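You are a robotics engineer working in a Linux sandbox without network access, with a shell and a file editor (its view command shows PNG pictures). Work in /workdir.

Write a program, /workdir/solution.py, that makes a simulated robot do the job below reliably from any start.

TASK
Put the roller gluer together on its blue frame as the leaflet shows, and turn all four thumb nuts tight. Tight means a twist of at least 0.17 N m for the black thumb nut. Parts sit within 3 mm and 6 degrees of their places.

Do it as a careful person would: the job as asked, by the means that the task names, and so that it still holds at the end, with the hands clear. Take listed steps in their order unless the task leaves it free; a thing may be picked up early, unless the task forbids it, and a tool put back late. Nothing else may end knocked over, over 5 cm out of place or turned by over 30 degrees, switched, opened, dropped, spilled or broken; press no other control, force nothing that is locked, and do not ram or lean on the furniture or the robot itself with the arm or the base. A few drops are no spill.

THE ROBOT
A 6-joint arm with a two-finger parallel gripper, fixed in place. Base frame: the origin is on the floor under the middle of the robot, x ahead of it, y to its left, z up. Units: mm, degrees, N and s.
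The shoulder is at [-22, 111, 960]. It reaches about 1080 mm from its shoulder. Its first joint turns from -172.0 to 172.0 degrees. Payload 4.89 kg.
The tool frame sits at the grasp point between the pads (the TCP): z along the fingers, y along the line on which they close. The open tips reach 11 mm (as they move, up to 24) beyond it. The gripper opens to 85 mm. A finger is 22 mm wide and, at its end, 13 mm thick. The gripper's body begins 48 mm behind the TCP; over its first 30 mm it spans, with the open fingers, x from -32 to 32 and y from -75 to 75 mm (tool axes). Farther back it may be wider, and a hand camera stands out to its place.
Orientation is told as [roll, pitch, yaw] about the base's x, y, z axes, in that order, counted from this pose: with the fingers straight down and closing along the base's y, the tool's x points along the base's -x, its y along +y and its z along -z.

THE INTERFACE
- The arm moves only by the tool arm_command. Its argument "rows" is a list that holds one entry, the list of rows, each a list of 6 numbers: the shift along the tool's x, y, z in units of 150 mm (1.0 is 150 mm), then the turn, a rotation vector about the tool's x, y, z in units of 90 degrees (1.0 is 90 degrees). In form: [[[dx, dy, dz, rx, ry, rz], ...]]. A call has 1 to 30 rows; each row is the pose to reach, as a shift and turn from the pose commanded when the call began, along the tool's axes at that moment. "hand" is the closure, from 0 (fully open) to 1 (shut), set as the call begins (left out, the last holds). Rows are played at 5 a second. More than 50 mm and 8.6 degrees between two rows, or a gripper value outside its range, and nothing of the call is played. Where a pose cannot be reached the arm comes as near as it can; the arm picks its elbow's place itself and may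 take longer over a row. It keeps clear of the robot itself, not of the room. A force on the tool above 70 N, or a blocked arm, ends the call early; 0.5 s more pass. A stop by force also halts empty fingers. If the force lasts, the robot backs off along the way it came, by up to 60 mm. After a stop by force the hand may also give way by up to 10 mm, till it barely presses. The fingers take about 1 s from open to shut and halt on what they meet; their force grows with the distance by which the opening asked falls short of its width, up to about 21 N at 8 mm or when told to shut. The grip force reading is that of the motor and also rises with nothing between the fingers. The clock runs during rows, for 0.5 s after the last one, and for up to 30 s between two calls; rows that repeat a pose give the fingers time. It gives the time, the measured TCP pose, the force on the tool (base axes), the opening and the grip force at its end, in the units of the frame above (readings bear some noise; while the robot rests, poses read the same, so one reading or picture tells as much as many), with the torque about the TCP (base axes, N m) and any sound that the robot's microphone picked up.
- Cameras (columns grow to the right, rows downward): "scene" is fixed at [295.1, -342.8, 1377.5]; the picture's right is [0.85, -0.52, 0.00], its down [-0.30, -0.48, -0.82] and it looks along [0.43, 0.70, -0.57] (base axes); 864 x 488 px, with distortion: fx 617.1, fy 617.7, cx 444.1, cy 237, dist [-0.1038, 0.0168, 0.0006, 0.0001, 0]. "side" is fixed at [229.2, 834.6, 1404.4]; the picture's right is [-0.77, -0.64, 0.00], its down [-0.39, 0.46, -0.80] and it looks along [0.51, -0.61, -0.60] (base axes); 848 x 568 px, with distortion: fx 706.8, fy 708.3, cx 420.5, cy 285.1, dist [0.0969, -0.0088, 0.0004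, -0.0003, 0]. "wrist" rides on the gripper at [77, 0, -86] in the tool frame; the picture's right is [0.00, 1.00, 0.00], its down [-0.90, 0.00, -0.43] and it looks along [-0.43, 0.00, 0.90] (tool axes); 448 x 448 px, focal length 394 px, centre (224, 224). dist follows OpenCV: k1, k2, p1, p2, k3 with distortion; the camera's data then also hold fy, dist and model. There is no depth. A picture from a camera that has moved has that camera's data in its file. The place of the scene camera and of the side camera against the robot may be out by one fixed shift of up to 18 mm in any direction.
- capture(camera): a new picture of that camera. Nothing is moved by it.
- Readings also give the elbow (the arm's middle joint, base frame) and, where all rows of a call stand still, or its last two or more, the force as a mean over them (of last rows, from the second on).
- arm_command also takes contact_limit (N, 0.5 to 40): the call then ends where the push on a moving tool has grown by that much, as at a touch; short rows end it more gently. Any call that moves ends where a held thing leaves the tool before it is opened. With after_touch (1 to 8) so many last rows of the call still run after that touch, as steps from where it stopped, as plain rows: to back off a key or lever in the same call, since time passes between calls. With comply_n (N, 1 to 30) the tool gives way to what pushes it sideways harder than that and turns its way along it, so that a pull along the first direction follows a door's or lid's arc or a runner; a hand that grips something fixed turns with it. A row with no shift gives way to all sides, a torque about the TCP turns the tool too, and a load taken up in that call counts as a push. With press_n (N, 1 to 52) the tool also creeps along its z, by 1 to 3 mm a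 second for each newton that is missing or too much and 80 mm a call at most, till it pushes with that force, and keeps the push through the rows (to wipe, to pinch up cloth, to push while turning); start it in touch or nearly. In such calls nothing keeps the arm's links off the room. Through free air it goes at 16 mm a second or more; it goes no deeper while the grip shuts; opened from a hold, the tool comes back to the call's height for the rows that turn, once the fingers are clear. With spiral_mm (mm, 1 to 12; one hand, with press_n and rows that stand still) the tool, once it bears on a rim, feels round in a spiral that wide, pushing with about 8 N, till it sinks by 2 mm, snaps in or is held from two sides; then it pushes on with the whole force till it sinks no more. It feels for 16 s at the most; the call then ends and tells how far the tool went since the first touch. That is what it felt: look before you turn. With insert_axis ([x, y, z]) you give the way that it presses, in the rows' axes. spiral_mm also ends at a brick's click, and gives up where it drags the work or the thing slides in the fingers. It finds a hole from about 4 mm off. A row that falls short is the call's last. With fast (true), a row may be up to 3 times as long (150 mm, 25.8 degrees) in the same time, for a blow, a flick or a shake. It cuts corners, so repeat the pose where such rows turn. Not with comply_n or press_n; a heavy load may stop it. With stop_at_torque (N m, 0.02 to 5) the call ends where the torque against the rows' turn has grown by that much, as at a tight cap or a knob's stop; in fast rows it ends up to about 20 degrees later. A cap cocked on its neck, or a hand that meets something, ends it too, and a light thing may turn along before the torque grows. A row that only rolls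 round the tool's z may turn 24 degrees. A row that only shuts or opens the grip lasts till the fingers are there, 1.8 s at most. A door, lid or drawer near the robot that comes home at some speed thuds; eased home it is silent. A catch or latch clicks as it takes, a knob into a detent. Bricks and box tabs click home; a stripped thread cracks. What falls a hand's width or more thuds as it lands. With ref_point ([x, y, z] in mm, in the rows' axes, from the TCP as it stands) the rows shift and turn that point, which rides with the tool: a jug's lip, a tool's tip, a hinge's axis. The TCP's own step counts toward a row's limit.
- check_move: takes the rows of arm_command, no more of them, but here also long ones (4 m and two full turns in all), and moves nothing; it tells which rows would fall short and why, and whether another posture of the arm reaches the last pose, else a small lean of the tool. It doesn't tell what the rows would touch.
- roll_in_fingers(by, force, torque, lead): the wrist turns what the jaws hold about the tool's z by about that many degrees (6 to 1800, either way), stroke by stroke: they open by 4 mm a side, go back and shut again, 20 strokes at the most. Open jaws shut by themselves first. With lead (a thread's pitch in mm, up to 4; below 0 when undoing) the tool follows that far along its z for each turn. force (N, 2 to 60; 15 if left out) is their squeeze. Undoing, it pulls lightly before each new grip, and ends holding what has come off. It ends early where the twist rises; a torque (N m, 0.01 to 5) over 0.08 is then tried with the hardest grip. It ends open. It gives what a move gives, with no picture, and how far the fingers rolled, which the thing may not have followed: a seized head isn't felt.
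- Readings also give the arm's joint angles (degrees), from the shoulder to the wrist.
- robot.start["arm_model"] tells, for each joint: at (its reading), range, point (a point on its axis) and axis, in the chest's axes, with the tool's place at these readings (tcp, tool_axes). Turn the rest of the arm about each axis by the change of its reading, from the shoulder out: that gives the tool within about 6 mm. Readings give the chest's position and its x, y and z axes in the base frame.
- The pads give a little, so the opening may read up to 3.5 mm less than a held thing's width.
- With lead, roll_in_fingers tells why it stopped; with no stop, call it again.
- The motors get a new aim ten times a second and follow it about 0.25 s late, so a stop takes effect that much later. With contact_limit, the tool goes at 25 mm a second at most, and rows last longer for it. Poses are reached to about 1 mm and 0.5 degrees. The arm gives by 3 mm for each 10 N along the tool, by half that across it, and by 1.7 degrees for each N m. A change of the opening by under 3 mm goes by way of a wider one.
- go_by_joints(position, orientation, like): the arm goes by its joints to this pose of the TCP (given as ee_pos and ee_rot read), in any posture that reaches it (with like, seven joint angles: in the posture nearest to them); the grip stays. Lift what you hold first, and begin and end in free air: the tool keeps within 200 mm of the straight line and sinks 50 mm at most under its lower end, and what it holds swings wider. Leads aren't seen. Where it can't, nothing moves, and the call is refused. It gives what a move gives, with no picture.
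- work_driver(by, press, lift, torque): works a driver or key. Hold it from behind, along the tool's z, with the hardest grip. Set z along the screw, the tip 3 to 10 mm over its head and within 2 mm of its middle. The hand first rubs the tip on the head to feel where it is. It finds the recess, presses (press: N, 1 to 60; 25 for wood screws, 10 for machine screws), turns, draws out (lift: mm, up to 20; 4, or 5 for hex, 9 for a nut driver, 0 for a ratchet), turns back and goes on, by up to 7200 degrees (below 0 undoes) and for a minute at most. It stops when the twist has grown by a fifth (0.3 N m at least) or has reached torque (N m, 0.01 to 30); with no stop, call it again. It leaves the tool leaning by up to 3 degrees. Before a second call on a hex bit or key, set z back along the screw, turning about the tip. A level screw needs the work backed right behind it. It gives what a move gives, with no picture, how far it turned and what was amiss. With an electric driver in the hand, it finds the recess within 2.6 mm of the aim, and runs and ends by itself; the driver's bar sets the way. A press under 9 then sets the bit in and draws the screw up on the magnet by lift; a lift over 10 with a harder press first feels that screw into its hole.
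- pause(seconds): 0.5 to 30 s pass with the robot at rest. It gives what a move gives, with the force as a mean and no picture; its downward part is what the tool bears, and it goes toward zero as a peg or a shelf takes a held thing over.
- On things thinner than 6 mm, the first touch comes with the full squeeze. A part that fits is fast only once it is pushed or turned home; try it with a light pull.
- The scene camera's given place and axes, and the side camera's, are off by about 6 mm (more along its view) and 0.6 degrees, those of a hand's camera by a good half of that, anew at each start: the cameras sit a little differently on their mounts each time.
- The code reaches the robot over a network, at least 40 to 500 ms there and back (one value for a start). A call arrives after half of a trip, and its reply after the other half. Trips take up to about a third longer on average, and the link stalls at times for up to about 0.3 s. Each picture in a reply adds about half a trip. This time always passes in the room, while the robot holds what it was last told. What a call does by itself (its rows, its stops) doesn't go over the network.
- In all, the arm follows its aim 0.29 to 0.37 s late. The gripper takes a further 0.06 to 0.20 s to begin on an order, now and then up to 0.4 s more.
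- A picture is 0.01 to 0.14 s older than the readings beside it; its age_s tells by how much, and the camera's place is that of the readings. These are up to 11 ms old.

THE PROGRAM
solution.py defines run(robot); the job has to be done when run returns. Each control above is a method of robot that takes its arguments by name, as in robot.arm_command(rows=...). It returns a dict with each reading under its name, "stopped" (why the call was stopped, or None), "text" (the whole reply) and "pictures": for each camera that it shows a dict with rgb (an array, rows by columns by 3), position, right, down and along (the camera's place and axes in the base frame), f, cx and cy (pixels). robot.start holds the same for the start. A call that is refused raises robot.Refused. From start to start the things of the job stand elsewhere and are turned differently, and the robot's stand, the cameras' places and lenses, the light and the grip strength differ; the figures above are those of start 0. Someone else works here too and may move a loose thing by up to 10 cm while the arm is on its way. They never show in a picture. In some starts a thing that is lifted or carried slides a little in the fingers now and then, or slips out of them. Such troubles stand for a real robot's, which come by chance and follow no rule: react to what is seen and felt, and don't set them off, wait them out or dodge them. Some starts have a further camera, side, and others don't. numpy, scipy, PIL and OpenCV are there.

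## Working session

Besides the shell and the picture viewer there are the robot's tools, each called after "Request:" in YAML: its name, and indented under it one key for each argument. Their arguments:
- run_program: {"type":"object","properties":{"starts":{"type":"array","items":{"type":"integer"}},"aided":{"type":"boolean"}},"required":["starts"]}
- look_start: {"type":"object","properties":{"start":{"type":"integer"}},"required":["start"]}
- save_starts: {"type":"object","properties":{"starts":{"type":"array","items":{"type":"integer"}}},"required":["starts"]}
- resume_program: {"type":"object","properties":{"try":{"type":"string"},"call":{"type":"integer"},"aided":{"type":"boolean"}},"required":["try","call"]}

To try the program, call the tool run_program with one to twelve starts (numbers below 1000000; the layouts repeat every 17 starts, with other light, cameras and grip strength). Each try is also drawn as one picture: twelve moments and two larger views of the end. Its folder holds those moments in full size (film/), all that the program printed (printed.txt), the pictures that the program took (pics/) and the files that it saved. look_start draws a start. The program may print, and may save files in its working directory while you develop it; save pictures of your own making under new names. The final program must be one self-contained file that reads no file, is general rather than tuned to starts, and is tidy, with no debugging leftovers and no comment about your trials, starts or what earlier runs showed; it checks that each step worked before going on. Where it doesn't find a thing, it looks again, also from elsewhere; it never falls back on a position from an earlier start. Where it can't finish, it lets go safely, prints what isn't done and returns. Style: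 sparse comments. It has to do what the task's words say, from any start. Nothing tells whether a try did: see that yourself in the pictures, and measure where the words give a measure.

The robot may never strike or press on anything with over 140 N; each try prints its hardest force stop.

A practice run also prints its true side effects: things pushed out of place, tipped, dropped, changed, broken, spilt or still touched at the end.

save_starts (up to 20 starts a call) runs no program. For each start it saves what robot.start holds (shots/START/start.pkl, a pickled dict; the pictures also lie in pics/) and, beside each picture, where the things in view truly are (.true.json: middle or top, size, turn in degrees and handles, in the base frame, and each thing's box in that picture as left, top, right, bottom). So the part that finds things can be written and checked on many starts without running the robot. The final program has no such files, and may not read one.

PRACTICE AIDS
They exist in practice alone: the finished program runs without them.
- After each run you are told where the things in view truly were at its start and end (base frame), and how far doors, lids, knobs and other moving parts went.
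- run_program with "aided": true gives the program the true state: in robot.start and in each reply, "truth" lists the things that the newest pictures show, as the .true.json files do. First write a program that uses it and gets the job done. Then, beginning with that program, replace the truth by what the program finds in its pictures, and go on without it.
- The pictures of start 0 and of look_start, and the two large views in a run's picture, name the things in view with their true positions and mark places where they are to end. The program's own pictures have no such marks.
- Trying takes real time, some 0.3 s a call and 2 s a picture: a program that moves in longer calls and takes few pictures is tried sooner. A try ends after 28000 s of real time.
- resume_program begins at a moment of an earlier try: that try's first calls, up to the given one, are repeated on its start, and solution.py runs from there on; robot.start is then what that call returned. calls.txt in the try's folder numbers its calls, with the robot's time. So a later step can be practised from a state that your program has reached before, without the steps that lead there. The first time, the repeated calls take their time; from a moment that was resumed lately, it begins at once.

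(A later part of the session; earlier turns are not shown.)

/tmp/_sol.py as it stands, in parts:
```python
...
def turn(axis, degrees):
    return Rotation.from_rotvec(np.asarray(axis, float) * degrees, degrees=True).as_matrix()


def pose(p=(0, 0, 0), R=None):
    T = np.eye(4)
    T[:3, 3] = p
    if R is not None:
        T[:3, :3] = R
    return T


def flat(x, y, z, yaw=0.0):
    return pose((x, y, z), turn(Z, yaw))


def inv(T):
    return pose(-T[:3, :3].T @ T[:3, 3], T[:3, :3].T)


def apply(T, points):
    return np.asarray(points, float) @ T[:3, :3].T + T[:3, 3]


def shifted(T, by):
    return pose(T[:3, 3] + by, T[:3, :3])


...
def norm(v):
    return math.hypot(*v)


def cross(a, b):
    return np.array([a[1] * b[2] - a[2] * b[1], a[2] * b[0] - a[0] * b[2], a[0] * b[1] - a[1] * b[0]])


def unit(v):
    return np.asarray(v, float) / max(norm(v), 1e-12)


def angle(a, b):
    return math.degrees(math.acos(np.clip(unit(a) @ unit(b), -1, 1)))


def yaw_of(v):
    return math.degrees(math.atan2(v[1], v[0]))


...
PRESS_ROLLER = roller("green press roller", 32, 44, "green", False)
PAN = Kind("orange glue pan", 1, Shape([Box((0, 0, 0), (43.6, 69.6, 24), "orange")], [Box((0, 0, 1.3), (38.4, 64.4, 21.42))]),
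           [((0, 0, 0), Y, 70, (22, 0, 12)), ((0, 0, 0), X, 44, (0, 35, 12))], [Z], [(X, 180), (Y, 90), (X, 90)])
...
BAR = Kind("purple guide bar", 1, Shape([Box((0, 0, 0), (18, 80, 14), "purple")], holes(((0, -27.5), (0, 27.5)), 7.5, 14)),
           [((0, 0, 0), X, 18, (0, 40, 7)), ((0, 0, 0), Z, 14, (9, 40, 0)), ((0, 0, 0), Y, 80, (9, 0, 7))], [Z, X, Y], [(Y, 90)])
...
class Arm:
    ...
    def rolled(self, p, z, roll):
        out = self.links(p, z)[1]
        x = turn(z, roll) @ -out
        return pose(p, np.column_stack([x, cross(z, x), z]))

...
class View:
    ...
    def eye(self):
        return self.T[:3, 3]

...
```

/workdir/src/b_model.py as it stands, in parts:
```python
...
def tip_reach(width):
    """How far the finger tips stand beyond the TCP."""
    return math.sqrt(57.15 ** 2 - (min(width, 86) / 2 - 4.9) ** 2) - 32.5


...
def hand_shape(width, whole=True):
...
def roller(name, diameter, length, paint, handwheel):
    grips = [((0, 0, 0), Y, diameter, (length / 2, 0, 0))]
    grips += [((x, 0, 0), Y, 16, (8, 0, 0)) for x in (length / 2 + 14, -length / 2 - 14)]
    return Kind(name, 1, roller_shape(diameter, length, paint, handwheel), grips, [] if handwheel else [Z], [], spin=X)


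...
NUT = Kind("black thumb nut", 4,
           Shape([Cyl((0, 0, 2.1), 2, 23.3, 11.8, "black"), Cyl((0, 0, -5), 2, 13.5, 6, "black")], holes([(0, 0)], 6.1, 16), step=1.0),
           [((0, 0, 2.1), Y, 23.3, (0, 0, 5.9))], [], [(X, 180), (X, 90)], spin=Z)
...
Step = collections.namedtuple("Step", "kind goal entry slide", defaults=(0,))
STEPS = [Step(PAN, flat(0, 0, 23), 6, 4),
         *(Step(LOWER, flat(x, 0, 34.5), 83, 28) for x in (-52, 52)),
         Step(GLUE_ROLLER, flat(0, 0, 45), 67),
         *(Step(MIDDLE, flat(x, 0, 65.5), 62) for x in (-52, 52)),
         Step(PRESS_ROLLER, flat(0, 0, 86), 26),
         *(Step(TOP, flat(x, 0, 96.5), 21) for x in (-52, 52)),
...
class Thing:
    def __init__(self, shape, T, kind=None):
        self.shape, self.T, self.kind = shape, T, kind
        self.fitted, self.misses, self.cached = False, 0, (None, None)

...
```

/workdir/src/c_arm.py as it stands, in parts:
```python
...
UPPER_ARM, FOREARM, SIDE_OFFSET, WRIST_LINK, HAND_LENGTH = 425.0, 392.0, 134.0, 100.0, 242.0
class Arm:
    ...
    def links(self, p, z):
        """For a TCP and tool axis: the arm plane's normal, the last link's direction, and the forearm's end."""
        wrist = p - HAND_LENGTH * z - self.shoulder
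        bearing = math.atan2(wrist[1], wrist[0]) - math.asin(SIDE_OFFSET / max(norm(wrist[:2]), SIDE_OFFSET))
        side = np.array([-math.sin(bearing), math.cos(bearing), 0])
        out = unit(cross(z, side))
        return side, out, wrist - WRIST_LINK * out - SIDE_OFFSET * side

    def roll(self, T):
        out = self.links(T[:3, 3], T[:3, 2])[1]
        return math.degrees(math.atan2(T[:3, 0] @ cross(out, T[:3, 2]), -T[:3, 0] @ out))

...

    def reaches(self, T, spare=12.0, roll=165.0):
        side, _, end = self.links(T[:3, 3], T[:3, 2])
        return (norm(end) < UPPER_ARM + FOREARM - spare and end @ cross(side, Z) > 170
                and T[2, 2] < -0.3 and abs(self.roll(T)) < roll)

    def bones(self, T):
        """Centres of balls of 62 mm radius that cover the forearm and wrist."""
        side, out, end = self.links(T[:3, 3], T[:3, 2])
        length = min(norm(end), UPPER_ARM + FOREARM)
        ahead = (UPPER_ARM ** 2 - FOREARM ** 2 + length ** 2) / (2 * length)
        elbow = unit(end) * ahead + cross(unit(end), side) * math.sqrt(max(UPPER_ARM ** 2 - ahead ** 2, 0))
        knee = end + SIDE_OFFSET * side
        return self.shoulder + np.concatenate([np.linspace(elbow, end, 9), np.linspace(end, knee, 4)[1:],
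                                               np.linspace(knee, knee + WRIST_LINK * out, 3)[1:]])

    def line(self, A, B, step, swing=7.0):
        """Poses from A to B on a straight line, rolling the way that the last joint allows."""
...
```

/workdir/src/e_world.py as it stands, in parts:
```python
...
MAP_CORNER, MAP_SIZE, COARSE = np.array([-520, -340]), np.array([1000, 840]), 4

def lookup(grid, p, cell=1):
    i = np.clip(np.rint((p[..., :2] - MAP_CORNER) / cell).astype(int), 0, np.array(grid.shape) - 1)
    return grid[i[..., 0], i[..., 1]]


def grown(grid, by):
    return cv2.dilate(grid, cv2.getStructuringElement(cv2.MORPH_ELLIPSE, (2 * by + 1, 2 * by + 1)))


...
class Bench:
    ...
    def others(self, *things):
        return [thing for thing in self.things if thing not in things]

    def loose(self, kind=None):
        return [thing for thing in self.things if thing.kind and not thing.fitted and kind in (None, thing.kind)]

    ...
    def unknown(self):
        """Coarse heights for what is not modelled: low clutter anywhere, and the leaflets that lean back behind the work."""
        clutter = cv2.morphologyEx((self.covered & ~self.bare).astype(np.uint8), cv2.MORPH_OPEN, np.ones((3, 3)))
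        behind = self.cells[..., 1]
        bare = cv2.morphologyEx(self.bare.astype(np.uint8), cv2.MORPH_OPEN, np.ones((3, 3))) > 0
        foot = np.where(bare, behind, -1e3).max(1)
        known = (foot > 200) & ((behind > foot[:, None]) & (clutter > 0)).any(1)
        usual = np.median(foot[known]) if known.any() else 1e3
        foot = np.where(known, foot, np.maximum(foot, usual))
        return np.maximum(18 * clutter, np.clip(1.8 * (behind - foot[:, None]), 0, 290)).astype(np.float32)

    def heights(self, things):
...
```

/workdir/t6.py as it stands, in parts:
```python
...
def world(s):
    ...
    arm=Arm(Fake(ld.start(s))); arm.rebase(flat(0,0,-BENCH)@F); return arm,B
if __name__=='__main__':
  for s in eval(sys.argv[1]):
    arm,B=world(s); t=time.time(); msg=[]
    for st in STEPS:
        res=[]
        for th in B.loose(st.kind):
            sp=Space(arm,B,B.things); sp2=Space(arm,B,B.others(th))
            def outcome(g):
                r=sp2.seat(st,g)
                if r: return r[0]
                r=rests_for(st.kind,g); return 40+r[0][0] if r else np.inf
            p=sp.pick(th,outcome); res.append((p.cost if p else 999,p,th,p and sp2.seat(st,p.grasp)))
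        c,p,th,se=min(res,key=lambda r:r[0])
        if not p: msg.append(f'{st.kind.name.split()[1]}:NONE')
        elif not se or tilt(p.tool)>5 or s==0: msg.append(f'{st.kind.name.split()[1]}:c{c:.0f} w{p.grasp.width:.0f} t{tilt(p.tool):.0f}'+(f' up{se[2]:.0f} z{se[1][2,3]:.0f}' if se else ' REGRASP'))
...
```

View /workdir/pics/a.png

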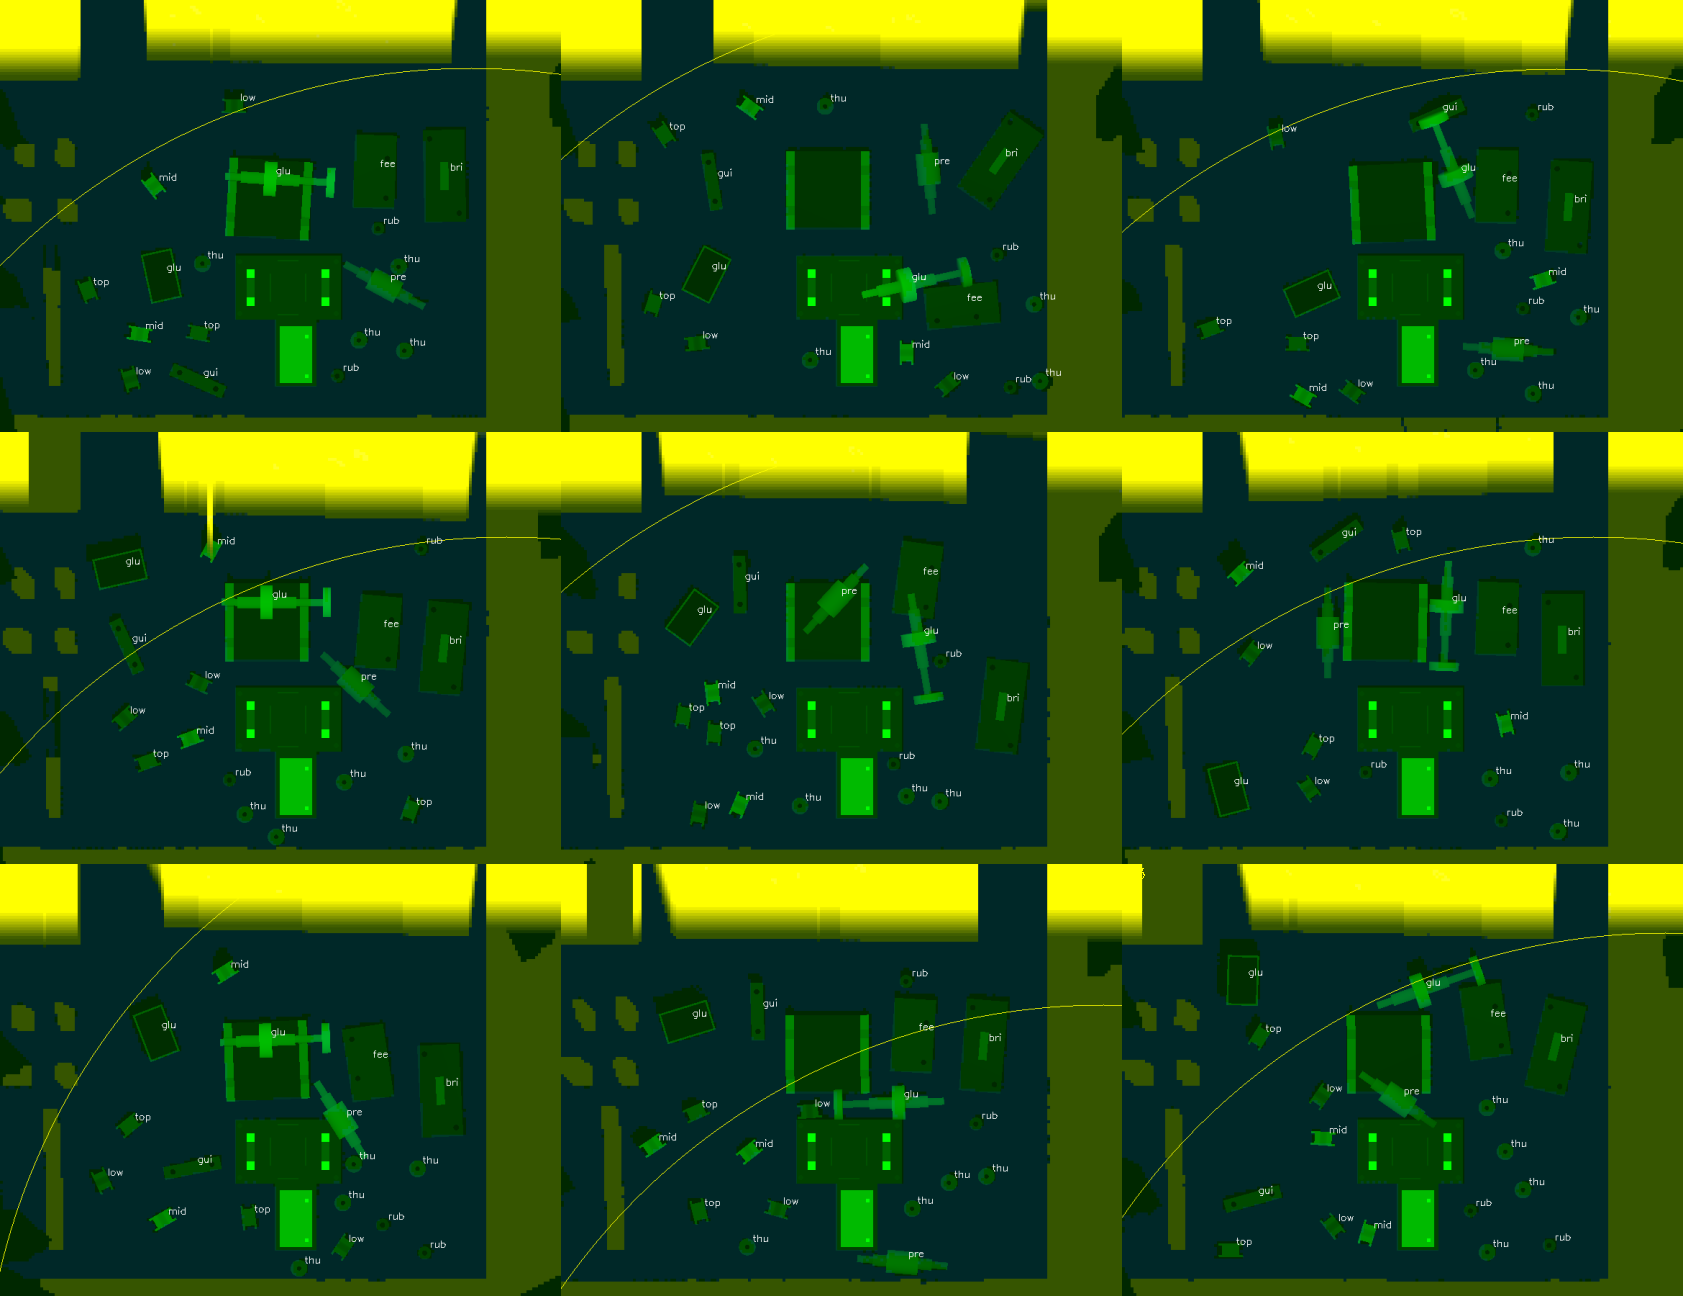

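```bash
cd /workdir && cat > src/f_plan.py <<'E'


# ---------------------------------------------------------------- planning

Plan = collections.namedtuple("Plan", "cost G width opening")
Seat = collections.namedtuple("Seat", "cost place above")
REGRASP = 40


def tilt(T):
    return np.degrees(np.arccos(np.clip(-T[..., 2, 2], -1, 1)))


def raised(T, by):
    return shifted(T, by * Z)


@functools.lru_cache(None)
def grasps(kind):
    """Costs, poses of the tool in the part's axes, and widths; a broad hold near the part's middle is cheapest."""
    found = []
    spins = [np.eye(3)] if kind.spin is None else [turn(kind.spin, a) for a in range(-90, 90, 15)]
    for rank, (middle, closing, width, half) in enumerate(kind.grips):
        patch = np.stack(np.meshgrid(*(np.linspace(-h, h, 1 + int(2 * h)) for h in half)), -1).reshape(-1, 3)
        for degrees in range(0, 360, 15):
            z = turn(closing, degrees) @ (-Z if closing is not Z else X)
            x = cross(closing, z)
            across, along = patch @ x, patch @ z
            for depth, aside in itertools.product((3, 5, 6.5, 8, 9.5, 11, 14, 18, 24), (0, -4, 4, -8, 8, -14, 14, -22, 22, -32, 32)):
                tip = along.min() + depth
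                touch = (np.abs(across - aside) < 9.5) & (along < tip - 0.9)
                if not touch.any() or tip > along.max() + 14:
                    continue
                bite, breadth = tip - along[touch].min(), max(np.ptp(across[touch]), np.ptp(along[touch]))
                cost = (6 * rank + 0.4 * abs(aside) + 0.2 * max(11 - bite, 0) ** 2 + 0.1 * abs(depth - 12) + 0.4 * max(9 - breadth, 0) ** 2)
                G = pose(middle + aside * x + (tip - tip_reach(width)) * z, np.column_stack([x, closing, z]))
                found += [(cost, pose(R=S) @ G @ pose(R=flip), width) for S in spins for flip in (np.eye(3), turn(Z, 180)) if breadth > 3]
    return [np.array(column) for column in zip(*found)]


@functools.lru_cache(None)
def equals(kind):
    """The turns that leave the part looking the same."""
    spins = [np.eye(3)] if kind.spin is None else [turn(kind.spin, a) for a in range(0, 360, 15)]
    return np.array([pose(R=S @ R) for R in kind.same for S in spins])


def stances(kind, G):
    """The ways to stand a part on the bench, and what each costs if it is held so; upright is cheapest."""
    turns = np.array([rest @ half @ S[:3, :3] for rest in kind.rests for S in equals(kind)
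                      for half in (np.eye(3), turn(Z, 180))[:1 + (abs(rest[2, 2]) < 0.9)]])
    wrong = np.array([min(angle(R[2], S[2, :3]) for S in equals(kind)) for R in turns])
    lean = np.degrees(np.arccos(np.clip(-G[..., :3, 2] @ turns[:, 2].T, -1, 1)))
    return turns, np.where(lean < 63, wrong + 0.3 * lean + 30 * np.abs(G[..., :3, 1] @ turns[:, 2].T), np.inf)


@functools.lru_cache(None)
def prospects(kind):
    """For each grasp, the tool's least lean over the part's place, and the cost of standing the part on the bench instead."""
    G = grasps(kind)[1]
    return np.min([tilt(S @ G) for S in equals(kind)], 0), stances(kind, G)[1].min(1)


def steepest(kind):
    return 8 if kind is NUT else 32


class Space:
    """Room for the arm among these things."""

    def __init__(self, arm, bench, things):
        self.arm, self.heights = arm, bench.heights(things)
        self.snug, self.easy = grown(self.heights, 2), grown(self.heights, 6)
        self.wide = grown(self.easy[::COARSE, ::COARSE].copy(), 10)

    def overlap(self, grid, T, points):
        p = apply(T, points)
        return (lookup(grid, p) - p[:, 2]).max()

    def arm_overlap(self, T):
        bones = self.arm.bones(T)
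        return (lookup(self.wide, bones, COARSE) + 62 - bones[:, 2]).max()

    def cost(self, T, width, opening):
        """What it costs to hold something this wide at T and to open that far there; inf where there is no room."""
        hand = hand_shape(round(opening)).skin + (0, 0, tip_reach(width) - tip_reach(opening))
        if not self.arm.reaches(T) or self.overlap(self.snug, T, hand) > -1.2 or self.arm_overlap(T) > 0:
            return np.inf
        return 4 * (self.overlap(self.easy, T, hand) > -1.2) + (self.arm.roll(T) / 110) ** 2 + max(30 - self.arm.slack(T), 0) / 4

    def seat(self, step, G, width):
        """How best to put in a part that is held so: the part's pose, and how far above that it has to be let go."""
        places = step.goal @ equals(step.kind)
        best, opening = None, min(width + 6, 85)
        for lean, place in sorted(zip(tilt(places @ G), places), key=lambda item: item[0]):
            if lean > steepest(step.kind) or best and best.cost < 0.6 * lean:
                break
            T = place @ G
            above = max(self.overlap(self.snug, T, hand_shape(round(opening)).skin) + 2, 0) if step.slide else 0
            if above <= step.slide and self.arm.slack(raised(T, step.entry + HOVER)) > 3:
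                cost = 0.6 * lean + 0.2 * above + self.cost(raised(T, above), width, opening)
                if cost < (best.cost if best else np.inf):
                    best = Seat(cost, place, above)
        return best

    def pick(self, thing, step=None, site=None):
        """The best way to take hold of a thing, for this step at this site, or else just to move it."""
        kind = thing.kind
        costs, G, widths = grasps(kind)
        lean, stand = prospects(kind)
        tools = thing.T @ G
        costs = costs + 0.25 * tilt(tools) + 20 * np.abs(tools[:, 2, 1])
        for T in thing.shunned:
            costs = costs + 12 * (np.abs(tools - T)[:, :3] * (8, 8, 8, 0.3) < 1).all((1, 2))
        aside = stand + REGRASP * bool(step)
        direct = (lean < steepest(kind)) & bool(step)
        least = costs + np.where(direct, 0.6 * lean, aside)
        free = (tilt(tools) < 63) & np.isfinite(least)
        for x, y in itertools.product((-11, 11), (-1, 1)):
            tips = np.column_stack(np.broadcast_arrays(x, y * (widths / 2 + 7), np.vectorize(tip_reach)(widths), 1))
            p = np.einsum("nij,nj->ni", tools, tips)
            free &= lookup(self.snug, p) < p[:, 2] - 1
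        best = None
        for i in sorted(np.flatnonzero(free), key=least.item):
            bound = best.cost - 1 if best else np.inf
            if least[i] >= bound:
                break
            openings = np.minimum(widths[i] + np.array([13, 7]), 85)
            room, opening = min((self.cost(tools[i], widths[i], w) + 3 * k, w) for k, w in enumerate(openings))
            if least[i] + room < bound:
                seat = direct[i] and site.seat(step, G[i], widths[i])
                cost = costs[i] + room + (seat.cost if seat else aside[i])
                if cost < bound:
                    best = Plan(cost, G[i], widths[i], opening)
        return best

    def route(self, A, B, points):
        """The way from A to B as three stretches: straight up, across over what stands between, and straight down."""
        roomy = grown(self.easy, 6)
        across = [A] + self.arm.line(A, B, 12)
        z = [T[2, 3] + max(self.overlap(roomy, T, points) + 10, self.arm_overlap(T), 0) for T in across]
        z = ndimage.maximum_filter1d(z, 3, mode="nearest") if len(z) > 3 else np.full(len(z), max(z))
        z = np.minimum(np.maximum.accumulate(z), np.maximum.accumulate(z[::-1])[::-1])
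        across = [raised(T, height - T[2, 3]) for T, height in zip(across, z)]
        stretches = self.arm.line(A, across[0], 10), across, self.arm.line(across[-1], B, 10)
        return [[self.arm.within_reach(T) for T in stretch] for stretch in stretches]
E
python - <<'E'
import re
p='/workdir/src/c_arm.py'; s=open(p).read()
s=s.replace('''    def reaches(self, T, spare=12.0, roll=165.0):
        side, _, end = self.links(T[:3, 3], T[:3, 2])
        return (norm(end) < UPPER_ARM + FOREARM - spare and end @ cross(side, Z) > 170
                and T[2, 2] < -0.3 and abs(self.roll(T)) < roll)
''','''    def slack(self, T):
        return UPPER_ARM + FOREARM - norm(self.links(T[:3, 3], T[:3, 2])[2])

    def reaches(self, T, spare=6.0):
        side, _, end = self.links(T[:3, 3], T[:3, 2])
        return (norm(end) < UPPER_ARM + FOREARM - spare and end @ cross(side, Z) > 170
                and T[2, 2] < -0.3 and abs(self.roll(T)) < 165)

    def within_reach(self, T):
        return shifted(T, 1.15 * max(3 - self.slack(T), 0) * unit((self.shoulder - T[:3, 3]) * (1, 1, 0)))
''')
open(p,'w').write(s)
p='/workdir/src/b_model.py'; s=open(p).read()
s=s.replace("self.fitted, self.misses, self.cached = False, 0, (None, None)","self.fitted, self.shunned, self.cached = False, [], (None, None)")
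s=s.replace("STEPS = [","HOVER = 6\nSTEPS = [")
open(p,'w').write(s)
p='/workdir/src/e_world.py'; s=open(p).read()
s=s.replace("foot = np.where(bare, behind, -1e3).max(1)","foot = ndimage.grey_closing(np.where(bare, behind, -1e3).max(1), 21)")
open(p,'w').write(s)
p='/workdir/t6.py'; s=open(p).read()
s=s[:s.index("if __name__")]+'''if __name__=='__main__':
  for s in eval(sys.argv[1]):
    arm,B=world(s); t=time.time(); msg=[]
    for st in STEPS:
        sp=Space(arm,B,B.things); site=Space(arm,B,B.others(*B.loose()))
        res=[(p.cost if p else 999,p,th) for th in B.loose(st.kind) for p in [sp.pick(th,st,site)]]
        c,p,th=min(res,key=lambda r:r[0]); nm=st.kind.name.split()[-2][:3]+st.kind.name.split()[-1][0]
        if not p: msg.append(f'{nm}:NONE')
        else:
            se=site.seat(st,p.G,p.width); T=th.T@p.G
            if not se or c>19 or s==0: msg.append(f'{nm}:c{c:.0f} w{p.width:.0f} t{tilt(T):.0f}'+(f' up{se.above:.0f} G{p.G[:3,3].round(0)}' if se else ' REGRASP'))
        th.T,th.fitted=st.goal,True
    print(s,round(time.time()-t),' | '.join(msg),flush=True)
'''
open(p,'w').write(s)
E
export OMP_NUM_THREADS=1; (python t6.py "range(0,17,2)" > /tmp/a.txt 2>&1 & python t6.py "range(1,17,2)" > /tmp/b.txt 2>&1; wait); cat /tmp/a.txt /tmp/b.txt
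```

```text
0 34 glup:c32 w44 t15 up0 G[ 0. 39. 24.] | lowb:c5 w19 t0 up25 G[ 0.  0. 24.] | lowb:c19 w19 t15 up0 G[  0. -12.  29.] | glur:c4 w48 t0 up0 G[ 0.  0. 13.] | midb:c2 w19 t0 up0 G[ 0. -4. 34.] | midb:c4 w19 t0 up0 G[ 0.  0. 34.] | prer:c27 w32 t15 up0 G[ 0.  5. 20.] | topb:c4 w19 t0 up0 G[ 0.  0. 24.] | topb:c8 w19 t0 up0 G[ 0.  0. 24.] | brip:c1 w12 t0 up0 G[ 0.  0. 27.] | rubb:c4 w18 t0 up0 G[ 0.  0. 22.] | rubb:c5 w18 t0 up0 G[ 0.  0. 22.] | thun:c0 w23 t0 up0 G[ 0.  0. 21.] | thun:c0 w23 t0 up0 G[ 0.  0. 21.] | feep:c2 w58 t0 up0 G[ 0.  0. 16.] | guib:c4 w18 t0 up0 G[ 0.  0. 21.] | thun:c1 w23 t0 up0 G[ 0.  0. 21.] | thun:c5 w23 t0 up0 G[ 0.  0. 21.]
2 15 glup:c32 w44 t15 up0 G[  0. -39.  24.]
4 21 glup:c34 w44 t15 up0 G[  0. -39.  24.] | lowb:c27 w19 t15 up1 G[  0. -21.  23.] | glur:c36 w48 t23 up0 G[-4. -4. 15.] | prer:c56 w16 t0 REGRASP | rubb:c26 w18 t15 up0 G[ 1. -1. 23.]
6 18 glup:c37 w44 t15 up0 G[ 0. 39. 24.] | glur:c48 w16 t8 up0 G[-25.   0.  23.]
8 12 glup:c47 w70 t0 REGRASP
10 26 glup:c32 w44 t15 up0 G[ 0. 39. 24.] | glur:c54 w16 t17 up0 G[-25.   0.  23.] | midb:c63 w34 t30 REGRASP | prer:NONE | guib:c43 w80 t15 up0 G[-4.  0. 16.]
12 19 glup:NONE | lowb:c31 w19 t15 up0 G[  0. -17.  31.] | glur:c26 w48 t2 up0 G[-14.   0.  15.] | midb:c54 w34 t15 REGRASP | prer:c34 w32 t15 up0 G[-14.   5.  20.] | topb:c54 w34 t15 REGRASP | rubb:c39 w18 t30 up0 G[ 1. -4. 23.] | guib:NONE
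14 21 glup:c33 w44 t15 up0 G[  0. -39.  24.] | glur:c57 w16 t22 up0 G[-25.  -6.  22.] | thun:c53 w23 t15 REGRASP
16 21 glup:c32 w44 t15 up0 G[ 0. 39. 24.] | lowb:c37 w19 t0 up0 G[ 0. 22. 32.] | rubb:c37 w18 t15 up0 G[ 4.  4. 24.] | rubb:NONE
1 37 glup:c32 w44 t15 up0 G[  0. -39.  24.] | prer:c41 w32 t15 up0 G[20.  0. 22.] | rubb:c27 w18 t15 up0 G[-2.  0. 23.] | feep:c42 w58 t0 REGRASP
3 11 glup:c55 w44 t15 REGRASP | rubb:c26 w18 t15 up0 G[ 2.  0. 23.]
5 12 glup:c34 w44 t15 up0 G[  0. -39.  24.]
7 21 glup:c61 w70 t30 REGRASP | midb:c32 w19 t30 up0 G[ 0. 18. 32.] | prer:c49 w16 t0 REGRASP
9 17 glup:c33 w44 t15 up0 G[ 0. 39. 24.] | rubb:NONE
11 21 glup:c34 w44 t15 up0 G[  0. -39.  24.] | prer:c27 w32 t15 up0 G[18.  0. 14.] | thun:c28 w23 t0 up0 G[ 0.  0. 27.] | thun:c58 w23 t15 REGRASP
13 17 glup:c55 w44 t30 up0 G[  0. -47.  18.] | glur:c31 w48 t2 up0 G[14.  0. 15.] | prer:c26 w32 t11 up0 G[18.  0. 14.] | topb:c35 w19 t30 up0 G[ 0. 14. 24.]
15 18 glup:c44 w70 t0 REGRASP | topb:c24 w19 t15 up0 G[  0. -11.  26.] | guib:c39 w18 t30 up0 G[  0. -23.  24.]
```

```bash
cd /workdir && cat > t8.py <<'E'
from t6 import *
arm,B=world(0); site=Space(arm,B,B.others(*B.loose())); st=STEPS[0]
c,G,w=grasps(PAN)
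for i in np.flatnonzero((w==70)&(tilt(G)<1)&(np.abs(G[:,0,3])<15)&(G[:,0,0]>0)&(G[:,2,3]>16)):
    T=st.goal@G[i]; h=hand_shape(76).skin; p=apply(T,h); o=lookup(site.snug,p)-p[:,2]; k=o.argmax()
    print(G[i][:3,3],round(c[i],1),'ov',o[k].round(1),h[k],p[k])
th=B.loose(PRESS_ROLLER)[0]; print(th.T, [(t.kind.name,t.T[:3,3]) for t in B.loose() if norm(t.T[:3,3]-th.T[:3,3])<70])
E
OMP_NUM_THREADS=1 python t8.py
```

```text
[ 0.    0.   25.08] 13.7 ov 24.6 [-7.5  51.5  14.09] [ -7.5  -51.5   33.99]
[ 4.    0.   25.08] 15.3 ov 24.6 [-7.5  51.5  14.09] [ -3.5  -51.5   33.99]
[-4.    0.   25.08] 15.3 ov 24.6 [-7.5  51.5  14.09] [-11.5  -51.5   33.99]
[ 8.    0.   25.08] 16.9 ov 24.6 [-7.5  51.5  14.09] [  0.5  -51.5   33.99]
[-8.    0.   25.08] 16.9 ov 24.6 [-3.75 51.5  14.09] [-11.75 -51.5   33.99]
[14.    0.   25.08] 19.3 ov 24.6 [-7.5  51.5  14.09] [  6.5  -51.5   33.99]
[-14.     0.    25.08] 19.3 ov 24.6 [ 3.75 51.5  14.09] [-10.25 -51.5   33.99]
[ 0.    0.   23.08] 7.9 ov 26.6 [-7.5  51.5  14.09] [ -7.5  -51.5   31.99]
[ 4.    0.   23.08] 9.5 ov 26.6 [-7.5  51.5  14.09] [ -3.5  -51.5   31.99]
[-4.    0.   23.08] 9.5 ov 26.6 [-7.5  51.5  14.09] [-11.5  -51.5   31.99]
[ 8.    0.   23.08] 11.1 ov 26.6 [-7.5  51.5  14.09] [  0.5  -51.5   31.99]
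[-8.    0.   23.08] 11.1 ov 26.6 [-3.75 51.5  14.09] [-11.75 -51.5   31.99]
[14.    0.   23.08] 13.5 ov 26.6 [-7.5  51.5  14.09] [  6.5  -51.5   31.99]
[-14.     0.    23.08] 13.5 ov 26.6 [ 3.75 51.5  14.09] [-10.25 -51.5   31.99]
[ 0.    0.   21.58] 4.6 ov 28.1 [-7.5  51.5  14.09] [ -7.5  -51.5   30.49]
[ 4.    0.   21.58] 6.2 ov 28.1 [-7.5  51.5  14.09] [ -3.5  -51.5   30.49]
[-4.    0.   21.58] 6.2 ov 28.1 [-7.5  51.5  14.09] [-11.5  -51.5   30.49]
[ 8.    0.   21.58] 7.8 ov 28.1 [-7.5  51.5  14.09] [  0.5  -51.5   30.49]
[-8.    0.   21.58] 7.8 ov 28.1 [-3.75 51.5  14.09] [-11.75 -51.5   30.49]
[14.    0.   21.58] 10.2 ov 28.1 [-7.5  51.5  14.09] [  6.5  -51.5   30.49]
[-14.     0.    21.58] 10.2 ov 28.1 [ 3.75 51.5  14.09] [-10.25 -51.5   30.49]
[ 0.    0.   20.08] 2.2 ov 29.6 [-7.5  51.5  14.09] [ -7.5  -51.5   28.99]
[ 4.    0.   20.08] 3.8 ov 29.6 [-7.5  51.5  14.09] [ -3.5  -51.5   28.99]
[-4.    0.   20.08] 3.8 ov 29.6 [-7.5  51.5  14.09] [-11.5  -51.5   28.99]
[ 8.    0.   20.08] 5.4 ov 29.6 [-7.5  51.5  14.09] [  0.5  -51.5   28.99]
[-8.    0.   20.08] 5.4 ov 29.6 [-3.75 51.5  14.09] [-11.75 -51.5   28.99]
[14.    0.   20.08] 7.8 ov 29.6 [-7.5  51.5  14.09] [  6.5  -51.5   28.99]
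[-14.     0.    20.08] 7.8 ov 29.6 [ 3.75 51.5  14.09] [-10.25 -51.5   28.99]
[ 0.    0.   18.58] 0.7 ov 31.1 [-7.5  51.5  14.09] [ -7.5  -51.5   27.49]
[ 4.    0.   18.58] 2.3 ov 31.1 [-7.5  51.5  14.09] [ -3.5  -51.5   27.49]
[-4.    0.   18.58] 2.3 ov 31.1 [-7.5  51.5  14.09] [-11.5  -51.5   27.49]
[ 8.    0.   18.58] 3.9 ov 31.1 [-7.5  51.5  14.09] [  0.5  -51.5   27.49]
[-8.    0.   18.58] 3.9 ov 31.1 [-3.75 51.5  14.09] [-11.75 -51.5   27.49]
[14.    0.   18.58] 6.3 ov 31.1 [-7.5  51.5  14.09] [  6.5  -51.5   27.49]
[-14.     0.    18.58] 6.3 ov 31.1 [ 3.75 51.5  14.09] [-10.25 -51.5   27.49]
[ 0.    0.   17.08] 0.1 ov 32.6 [-7.5  51.5  14.09] [ -7.5  -51.5   25.99]
[ 4.    0.   17.08] 1.7 ov 32.6 [-7.5  51.5  14.09] [ -3.5  -51.5   25.99]
[-4.    0.   17.08] 1.7 ov 32.6 [-7.5  51.5  14.09] [-11.5  -51.5   25.99]
[ 8.    0.   17.08] 3.3 ov 32.6 [-7.5  51.5  14.09] [  0.5  -51.5   25.99]
[-8.    0.   17.08] 3.3 ov 32.6 [-3.75 51.5  14.09] [-11.75 -51.5   25.99]
[14.    0.   17.08] 5.7 ov 32.6 [-7.5  51.5  14.09] [  6.5  -51.5   25.99]
[-14.     0.    17.08] 5.7 ov 32.6 [ 3.75 51.5  14.09] [-10.25 -51.5   25.99]
[[ -0.88  -0.47   0.   134.01]
 [  0.47  -0.88  -0.     3.04]
 [  0.     0.     1.    15.94]
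 [  0.     0.     0.     1.  ]] [('green press roller', array([134.01,   3.04,  15.94])), ('black thumb nut', array([153.62,  28.84,   8.  ]))]
```

```bash
cd /workdir && python - <<'E'
p='/workdir/src/f_plan.py'; s=open(p).read()
s=s.replace('''                found += [(cost, pose(R=S) @ G @ pose(R=flip), width) for S in spins for flip in (np.eye(3), turn(Z, 180)) if breadth > 3]
''','''                options = [(cost, pose(R=S) @ G, width) for S in spins]
                if kind.spin is None and -0.75 < z[2] < -0.45:
                    hub = pose(patch[touch].mean(0) + middle)
                    options += [(cost + 15 + abs(skew), hub @ flat(0, 0, 0, skew) @ inv(hub) @ G, width + 0.6 * abs(skew))
                                for skew in (-30, -15, 15, 30) if width < 50]
                found += [(c, T @ flat(0, 0, 0, flip), w) for c, T, w in options for flip in (0, 180) if breadth > 3]
''')
s=s.replace("best, opening = None, min(width + 6, 85)","best, opening = None, min(width + RELEASE, 85)").replace("REGRASP = 40","REGRASP, RELEASE = 40, 4")
s=s.replace("a broad hold near the part's middle is cheapest.","a broad, square hold near the part's middle is cheapest.")
open(p,'w').write(s)
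E
export OMP_NUM_THREADS=1; (python t6.py "[0,12,10,7]" > /tmp/a.txt 2>&1 & python t6.py "[1,13,3,8]" > /tmp/b.txt 2>&1; wait); cat /tmp/a.txt /tmp/b.txt
```

```text
0 32 glup:c9 w70 t0 up0 G[-8.  0. 17.] | lowb:c5 w19 t0 up25 G[ 0.  0. 24.] | lowb:c19 w19 t15 up0 G[  0. -12.  29.] | glur:c4 w48 t0 up0 G[ 0.  0. 13.] | midb:c2 w19 t0 up0 G[ 0. -4. 34.] | midb:c4 w19 t0 up0 G[ 0.  0. 34.] | prer:c27 w32 t15 up0 G[ 0.  5. 20.] | topb:c4 w19 t0 up0 G[ 0.  0. 24.] | topb:c8 w19 t0 up0 G[ 0.  0. 24.] | brip:c1 w12 t0 up0 G[ 0.  0. 27.] | rubb:c4 w18 t0 up0 G[ 0.  0. 22.] | rubb:c5 w18 t0 up0 G[ 0.  0. 22.] | thun:c0 w23 t0 up0 G[ 0.  0. 21.] | thun:c0 w23 t0 up0 G[ 0.  0. 21.] | feep:c2 w58 t0 up0 G[ 0.  0. 16.] | guib:c4 w18 t0 up0 G[ 0.  0. 21.] | thun:c1 w23 t0 up0 G[ 0.  0. 21.] | thun:c5 w23 t0 up0 G[ 0.  0. 21.]
12 20 glup:NONE | lowb:c31 w19 t15 up0 G[  0. -17.  31.] | glur:c26 w48 t2 up0 G[-14.   0.  15.] | midb:c54 w34 t15 REGRASP | prer:c34 w32 t15 up0 G[-14.   5.  20.] | topb:c54 w34 t15 REGRASP | rubb:c39 w18 t30 up0 G[ 1. -4. 23.] | guib:NONE
10 21 glur:c54 w16 t17 up0 G[-25.   0.  23.] | midb:c63 w34 t30 REGRASP | prer:NONE | guib:c43 w80 t15 up0 G[-4.  0. 16.]
7 20 glup:c61 w70 t30 REGRASP | midb:c32 w19 t30 up0 G[ 0. 18. 32.] | prer:c49 w16 t0 REGRASP
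1 36 prer:c41 w32 t15 up0 G[20.  0. 22.] | rubb:c27 w18 t15 up0 G[-2.  0. 23.] | feep:c42 w58 t0 REGRASP
13 16 glup:c55 w44 t30 up0 G[  0. -47.  18.] | glur:c31 w48 t2 up0 G[14.  0. 15.] | prer:c26 w32 t11 up0 G[18.  0. 14.] | topb:c32 w19 t30 up0 G[ 0. 16. 28.]
3 12 glup:c55 w44 t15 REGRASP | rubb:c26 w18 t15 up0 G[ 2.  0. 23.]
8 9 
```

```bash
cd /workdir && cat > t8.py <<'E'
from t6 import *
def why(s,kind,k=0):
    arm,B=world(s); sp=Space(arm,B,B.things); th=B.loose(kind)[k]; c,G,w=grasps(kind); T=th.T@G
    d=(th.T[:3,3]-arm.shoulder); print(s,kind.name,th.T[:3,3],'dist',norm(d[:2]).__round__(),'yaw rel',(yaw_of(th.T[:,0])-yaw_of(d))%180)
    rows=[]
    for i in np.flatnonzero(tilt(T)<63):
        op=min(w[i]+7,85); hand=hand_shape(round(op)).skin+(0,0,tip_reach(w[i])-tip_reach(op)); sl=arm.slack(T[i])
        if sl>-15:
            p=apply(T[i],hand); o=lookup(sp.snug,p)-p[:,2]
            rows.append((max(6-sl,o.max()+1.2,sp.arm_overlap(T[i]),abs(arm.roll(T[i]))-165),sl,o.max(),sp.arm_overlap(T[i]),arm.roll(T[i]),tilt(T[i]),w[i],c[i],*hand[o.argmax()],*p[o.argmax()]))
    print(np.array(sorted(rows)[:5]).round(1))
why(12,PAN); why(12,BAR); why(10,PRESS_ROLLER); why(13,PAN)
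E
OMP_NUM_THREADS=1 python t8.py
```

```text
12 orange glue pan [-225.09  180.17   12.  ] dist 1067 yaw rel 164.071140379238
[[  10.7   -4.7   -9.7    2.  -171.1   30.    70.    26.8  -11.    45.1   16.1 -171.2  158.2    9.7]
 [  10.7   -4.7   -9.7    2.     8.9   30.    70.    26.8   11.   -45.1   16.1 -171.2  158.2    9.7]
 [  11.5   -5.5   -8.4    3.3 -171.1   30.    70.    18.8  -11.    45.1   16.1 -171.4  158.9    8.4]
 [  11.5   -5.5   -8.4    3.3    8.9   30.    70.    18.8   11.   -45.1   16.1 -171.4  158.9    8.4]
 [  12.3   -6.3   -7.1    4.6 -171.1   30.    70.    12.5  -11.    45.1   16.1 -171.7  159.6    7.1]]
12 purple guide bar [-127.62  194.41    7.  ] dist 1030 yaw rel 64.03514065287692
[[ -7.9  15.2  -9.1  -8.2  18.9  30.   18.   28.4  13.5 -43.5 -18.  -82.5 148.5  46.1]
 [ -7.8  29.3  -9.   -8.3  19.2  30.   18.   34.8  13.5 -39.5 -18.  -86.  132.3  46. ]
 [ -7.5  21.1  -8.7  -7.9  19.   30.   18.   25.5  13.5 -39.5 -18.  -86.3 141.7  45.7]
 [ -6.2  20.4  -7.4  -6.6  19.   30.   18.   14.6  13.5 -43.5 -18.  -82.3 142.6  44.4]
 [ -6.1  28.4  -7.3  -6.5  19.2  30.   18.   18.2  13.5 -39.5 -18.  -86.  133.3  44.3]]
10 green press roller [-114.73  120.86   16.34] dist 869 yaw rel 154.66109066210174
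[[  12.2   89.6   11.   -44.7 -156.8   33.2   16.    29.5    3.7  -11.5   24.6 -123.8   80.9    8.9]
 [  12.2   89.6   11.   -44.7   23.2   33.2   16.    29.5   -3.7   11.5   24.6 -123.8   80.9    8.9]
 [  12.9   82.6   11.7  -46.3 -157.1   33.2   16.    26.3   -7.3  -11.5   24.6 -123.4   78.     8.2]
 [  12.9   82.6   11.7  -46.3   22.9   33.2   16.    26.3    7.3   11.5   24.6 -123.4   78.     8.2]
 [  12.9  137.8   11.7  -20.5 -165.6   41.4   16.    38.    -7.3  -11.5   24.6 -123.4   78.     8.2]]
13 orange glue pan [-232.62  237.77   12.  ] dist 1037 yaw rel 53.805363213839286
[[  -4.6   13.    -5.8  -20.2 -149.6   30.    44.    36.3  -11.    25.5    3.  -208.8  178.9   26.8]
 [  -4.6   13.    -5.8  -20.2   30.4   30.    44.    36.3   11.   -25.5    3.  -208.8  178.9   26.8]
 [  -4.    11.2   -5.2  -15.8 -149.7   30.    44.    19.6  -11.    25.5   -0.8 -208.8  179.2   26.2]
 [  -4.    11.2   -5.2  -15.8   30.3   30.    44.    19.6   11.   -25.5   -0.8 -208.8  179.2   26.2]
 [  -3.3   12.4   -4.5  -18.7 -149.6   30.    44.    28.4  -11.    25.5    3.  -208.8  179.6   25.5]]
```

```bash
cd /workdir && python - <<'E'
p='/workdir/src/f_plan.py'; s=open(p).read()
s=s.replace('''        self.wide = grown(self.easy[::COARSE, ::COARSE].copy(), 10)
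''','')
s=s.replace('''        bones = self.arm.bones(T)
        return (lookup(self.wide, bones, COARSE) + 62 - bones[:, 2]).max()
''','''        p = self.arm.bones(T)[:, None] + UNDERSIDE
        return (lookup(self.easy, p) - p[..., 2]).max()
''')
s=s.replace("REGRASP, RELEASE = 40, 4\n","""REGRASP, RELEASE = 40, 4
UNDERSIDE = np.array([(x, y, -8 - math.sqrt(46 ** 2 - x * x - y * y))
                      for x in range(-45, 46, 9) for y in range(-45, 46, 9) if math.hypot(x, y) < 46])
""")
open(p,'w').write(s)
p='/workdir/src/c_arm.py'; s=open(p).read()
s=s.replace('''        """Centres of balls of 62 mm radius that cover the forearm and wrist."""''','''        """Points along the middle of the forearm and wrist."""''')
s=s.replace('''np.concatenate([np.linspace(elbow, end, 9), np.linspace(end, knee, 4)[1:],
                                               np.linspace(knee, knee + WRIST_LINK * out, 3)[1:]])''','''np.concatenate([np.linspace(elbow, end, 13)[5:-1], np.linspace(end - 20 * side, knee, 5),
                                               np.linspace(knee - 10 * out, knee + WRIST_LINK * out, 4)])''')
open(p,'w').write(s)
p='/workdir/src/e_world.py'; s=open(p).read()
s=s.replace('''def lookup(grid, p, cell=1):
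    i = np.clip(np.rint((p[..., :2] - MAP_CORNER) / cell).astype(int), 0, np.array(grid.shape) - 1)
''','''def lookup(grid, p):
    i = np.clip(np.rint(p[..., :2] - MAP_CORNER).astype(int), 0, MAP_SIZE - 1)
''')
open(p,'w').write(s)
p='/workdir/src/b_model.py'; s=open(p).read()
s=s.replace('''    grips = [((0, 0, 0), Y, diameter, (length / 2, 0, 0))]
''','''    grips = [((0, 0, 0), Y, diameter, (length / 2, 0, 0)), ((0, 0, diameter / 4 + 4), X, length, (0, 8, diameter / 4 - 4.5))]
''')
open(p,'w').write(s)
E
export OMP_NUM_THREADS=1; (python t6.py "[12,10,7,6]" > /tmp/a.txt 2>&1 & python t6.py "[1,13,3,14]" > /tmp/b.txt 2>&1; wait); cat /tmp/a.txt /tmp/b.txt
```

```text
12 45 glup:NONE | lowb:c31 w19 t15 up0 G[  0. -17.  31.] | midb:c54 w34 t15 REGRASP | topb:c54 w34 t15 REGRASP | rubb:c39 w18 t30 up0 G[ 0. -4. 23.] | guib:c35 w18 t30 up0 G[  0. -20.  26.]
10 23 midb:c63 w34 t30 REGRASP | guib:c43 w80 t15 up0 G[-4.  0. 16.]
7 16 glup:c61 w70 t30 REGRASP | midb:c32 w19 t30 up0 G[ 0. 18. 32.]
6 17 glur:c20 w17 t7 up0 G[ 0.  0. 37.]
1 37 rubb:c27 w18 t15 up0 G[-2.  0. 23.] | feep:c42 w58 t0 REGRASP
13 17 glup:c55 w44 t30 up0 G[  0. -47.  18.] | topb:c32 w19 t30 up0 G[ 0. 16. 28.]
3 13 glup:c55 w44 t15 REGRASP | rubb:c26 w18 t15 up0 G[ 2.  0. 23.]
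14 18 glup:c19 w70 t0 up0 G[ 4.  0. 25.] | thun:c53 w23 t15 REGRASP
```

```bash
cd /workdir && sed -i 's/^why(12,PAN).*/why(12,PAN)/; s/if sl>-15:/if sl>3 and abs(arm.roll(T[i]))<165:/; s/\[:5\])/[:14])/; s/\*hand\[o.argmax()\],\*p\[o.argmax()\]/*arm.bones(T[i])[[8,11]].ravel(),*p[o.argmax()]/' t8.py && OMP_NUM_THREADS=1 python t8.py; python - <<'E'
from t6 import *
arm,B=world(12); print(arm.shoulder); print([(t.kind.name,t.T[:3,3].round().tolist()) for t in B.loose()])
E
```

```text
12 orange glue pan [-225.09  180.17   12.  ] dist 1067 yaw rel 164.071140379238
[[  40.4    4.7  -10.2   40.4    7.5   45.    70.    18.8  -35.4   -7.6  139.3 -137.8  -61.   139.3 -195.    50.    31.2]
 [  41.8   14.   -17.7   41.8    7.6   45.    70.    12.4  -32.4  -16.8  137.9 -134.7  -70.4  137.9 -175.8  173.    17.7]
 [  42.9    9.3  -14.6   42.9    7.6   45.    70.    13.8  -33.9  -12.2  138.6 -136.2  -65.7  138.6 -195.1   50.2   35.6]
 [  44.     8.2  -13.6   44.     7.5   45.    70.     7.3  -34.2  -11.2  137.5 -136.6  -64.7  137.5 -195.4   51.3   34.6]
 [  44.6   16.4  -14.9   44.6    7.6   45.    70.    11.   -31.6  -19.4  135.  -133.9  -73.1  135.  -174.9  170.3   14.9]
 [  44.7   12.9  -16.6   44.7    7.6   45.    70.     6.1  -32.7  -15.8  136.8 -135.1  -69.4  136.8 -176.1  174.    16.6]
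 [  45.1    7.1   -9.9   45.1    7.5   45.    70.     3.2  -34.5  -10.2  136.4 -136.9  -63.7  136.4 -195.    49.8   30.9]
 [  45.3    4.9   -7.8   45.3    7.5   45.    70.     1.8  -35.1   -8.2  134.3 -137.5  -61.7  134.3 -195.6   51.8   28.8]
 [  45.7   15.2  -13.8   45.7    7.6   45.    70.     6.2  -31.9  -18.4  134.  -134.2  -72.1  134.  -175.2  171.3   13.8]
 [  45.8   11.7  -14.4   45.8    7.6   45.    70.     2.2  -33.1  -14.8  135.7 -135.4  -68.4  135.7 -195.    50.    35.4]
 [  46.8   10.6  -13.3   46.8    7.6   45.    70.     0.7  -33.4  -13.8  134.7 -135.7  -67.4  134.7 -195.4   51.    34.3]
 [  47.4   18.8  -12.    47.4    7.6   45.    70.    12.6  -30.8  -22.   132.2 -133.   -75.8  132.2 -174.1  167.6   12. ]
 [  47.9    9.5   -9.7   47.9    7.6   45.    70.     0.1  -33.7  -12.8  133.6 -136.   -66.4  133.6 -194.9   49.6   30.7]
 [  48.5   17.6  -11.    48.5    7.6   45.    70.     7.8  -31.1  -21.1  131.2 -133.3  -74.8  131.2 -174.4  168.6   11. ]]
[ 354.85 -715.77  219.33]
[('green press roller', [74.0, -154.0, 16.0]), ('brass glue roller', [69.0, 68.0, 24.0]), ('orange glue pan', [-225.0, 180.0, 12.0]), ('purple guide bar', [-128.0, 194.0, 7.0]), ('red top bearing', [-212.0, 55.0, 11.0]), ('red top bearing', [-209.0, -83.0, 11.0]), ('yellow rubber buffer', [176.0, 38.0, 5.0]), ('yellow rubber buffer', [79.0, 236.0, 5.0]), ('brass lower bearing', [-100.0, -81.0, 10.0]), ('brass lower bearing', [-55.0, 56.0, 11.0]), ('silver bridge plate', [187.0, 147.0, 13.0]), ('cream feed plate', [89.0, 161.0, 5.0]), ('white middle bearing', [-273.0, 8.0, 20.0]), ('white middle bearing', [-139.0, -1.0, 20.0]), ('black thumb nut', [191.0, -34.0, 8.0]), ('black thumb nut', [139.0, -43.0, 8.0]), ('black thumb nut', [-141.0, -133.0, 8.0]), ('black thumb nut', [88.0, -79.0, 8.0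])]
```

```bash
cd /workdir && cat > t9.py <<'E'
from t6 import *
arm,B=world(12); sp=Space(arm,B,B.things); th=B.loose(PAN)[0]; d=th.T[:3,3]-arm.shoulder; a0=yaw_of(d)
print('rows tilt, cols azimuth rel. radial; entry: min TCP pull-in from pan centre needed (mm) with arm clear')
print('   ',*[f'{az:4d}' for az in range(-50,51,10)])
for t in range(20,70,5):
    row=[]
    for az in range(-50,51,10):
        z=turn(Z,a0+az)@np.array([math.sin(math.radians(t)),0,-math.cos(math.radians(t))]); r='   -'
        for pull in range(0,70,3):
            T=arm.rolled(th.T[:3,3]*[1,1,0]+[0,0,32]-pull*unit(d*[1,1,0]),z,0)
            if arm.slack(T)>6 and sp.arm_overlap(T)<0: r=f'{pull:4d}'; break
        row.append(r)
    print(t,'',*row)
E
OMP_NUM_THREADS=1 python t9.py
```

```text
rows tilt, cols azimuth rel. radial; entry: min TCP pull-in from pan centre needed (mm) with arm clear
     -50  -40  -30  -20  -10    0   10   20   30   40   50
20     -    -    -    -    -    -    -    -    -    -    -
25     -    -   69   60   57   54   57   60   66    -    -
30     -   69   57   48   42   39   42   45   54   63    -
35     -    -    -    -    -    -   69    -   63   54   69
40     -    -    -    -    -    -    -    -    -    -   63
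45     -    -    -    -    -    -    -    -    -    -    -
50     -    -    -    -    -    -    -    -    -    -    -
55     -    -    -    -    -    -    -    -    -    -    -
60     -    -    -    -    -    -    -    -    -    -    -
65     -    -    -    -    -    -    -    -    -    -    -
```

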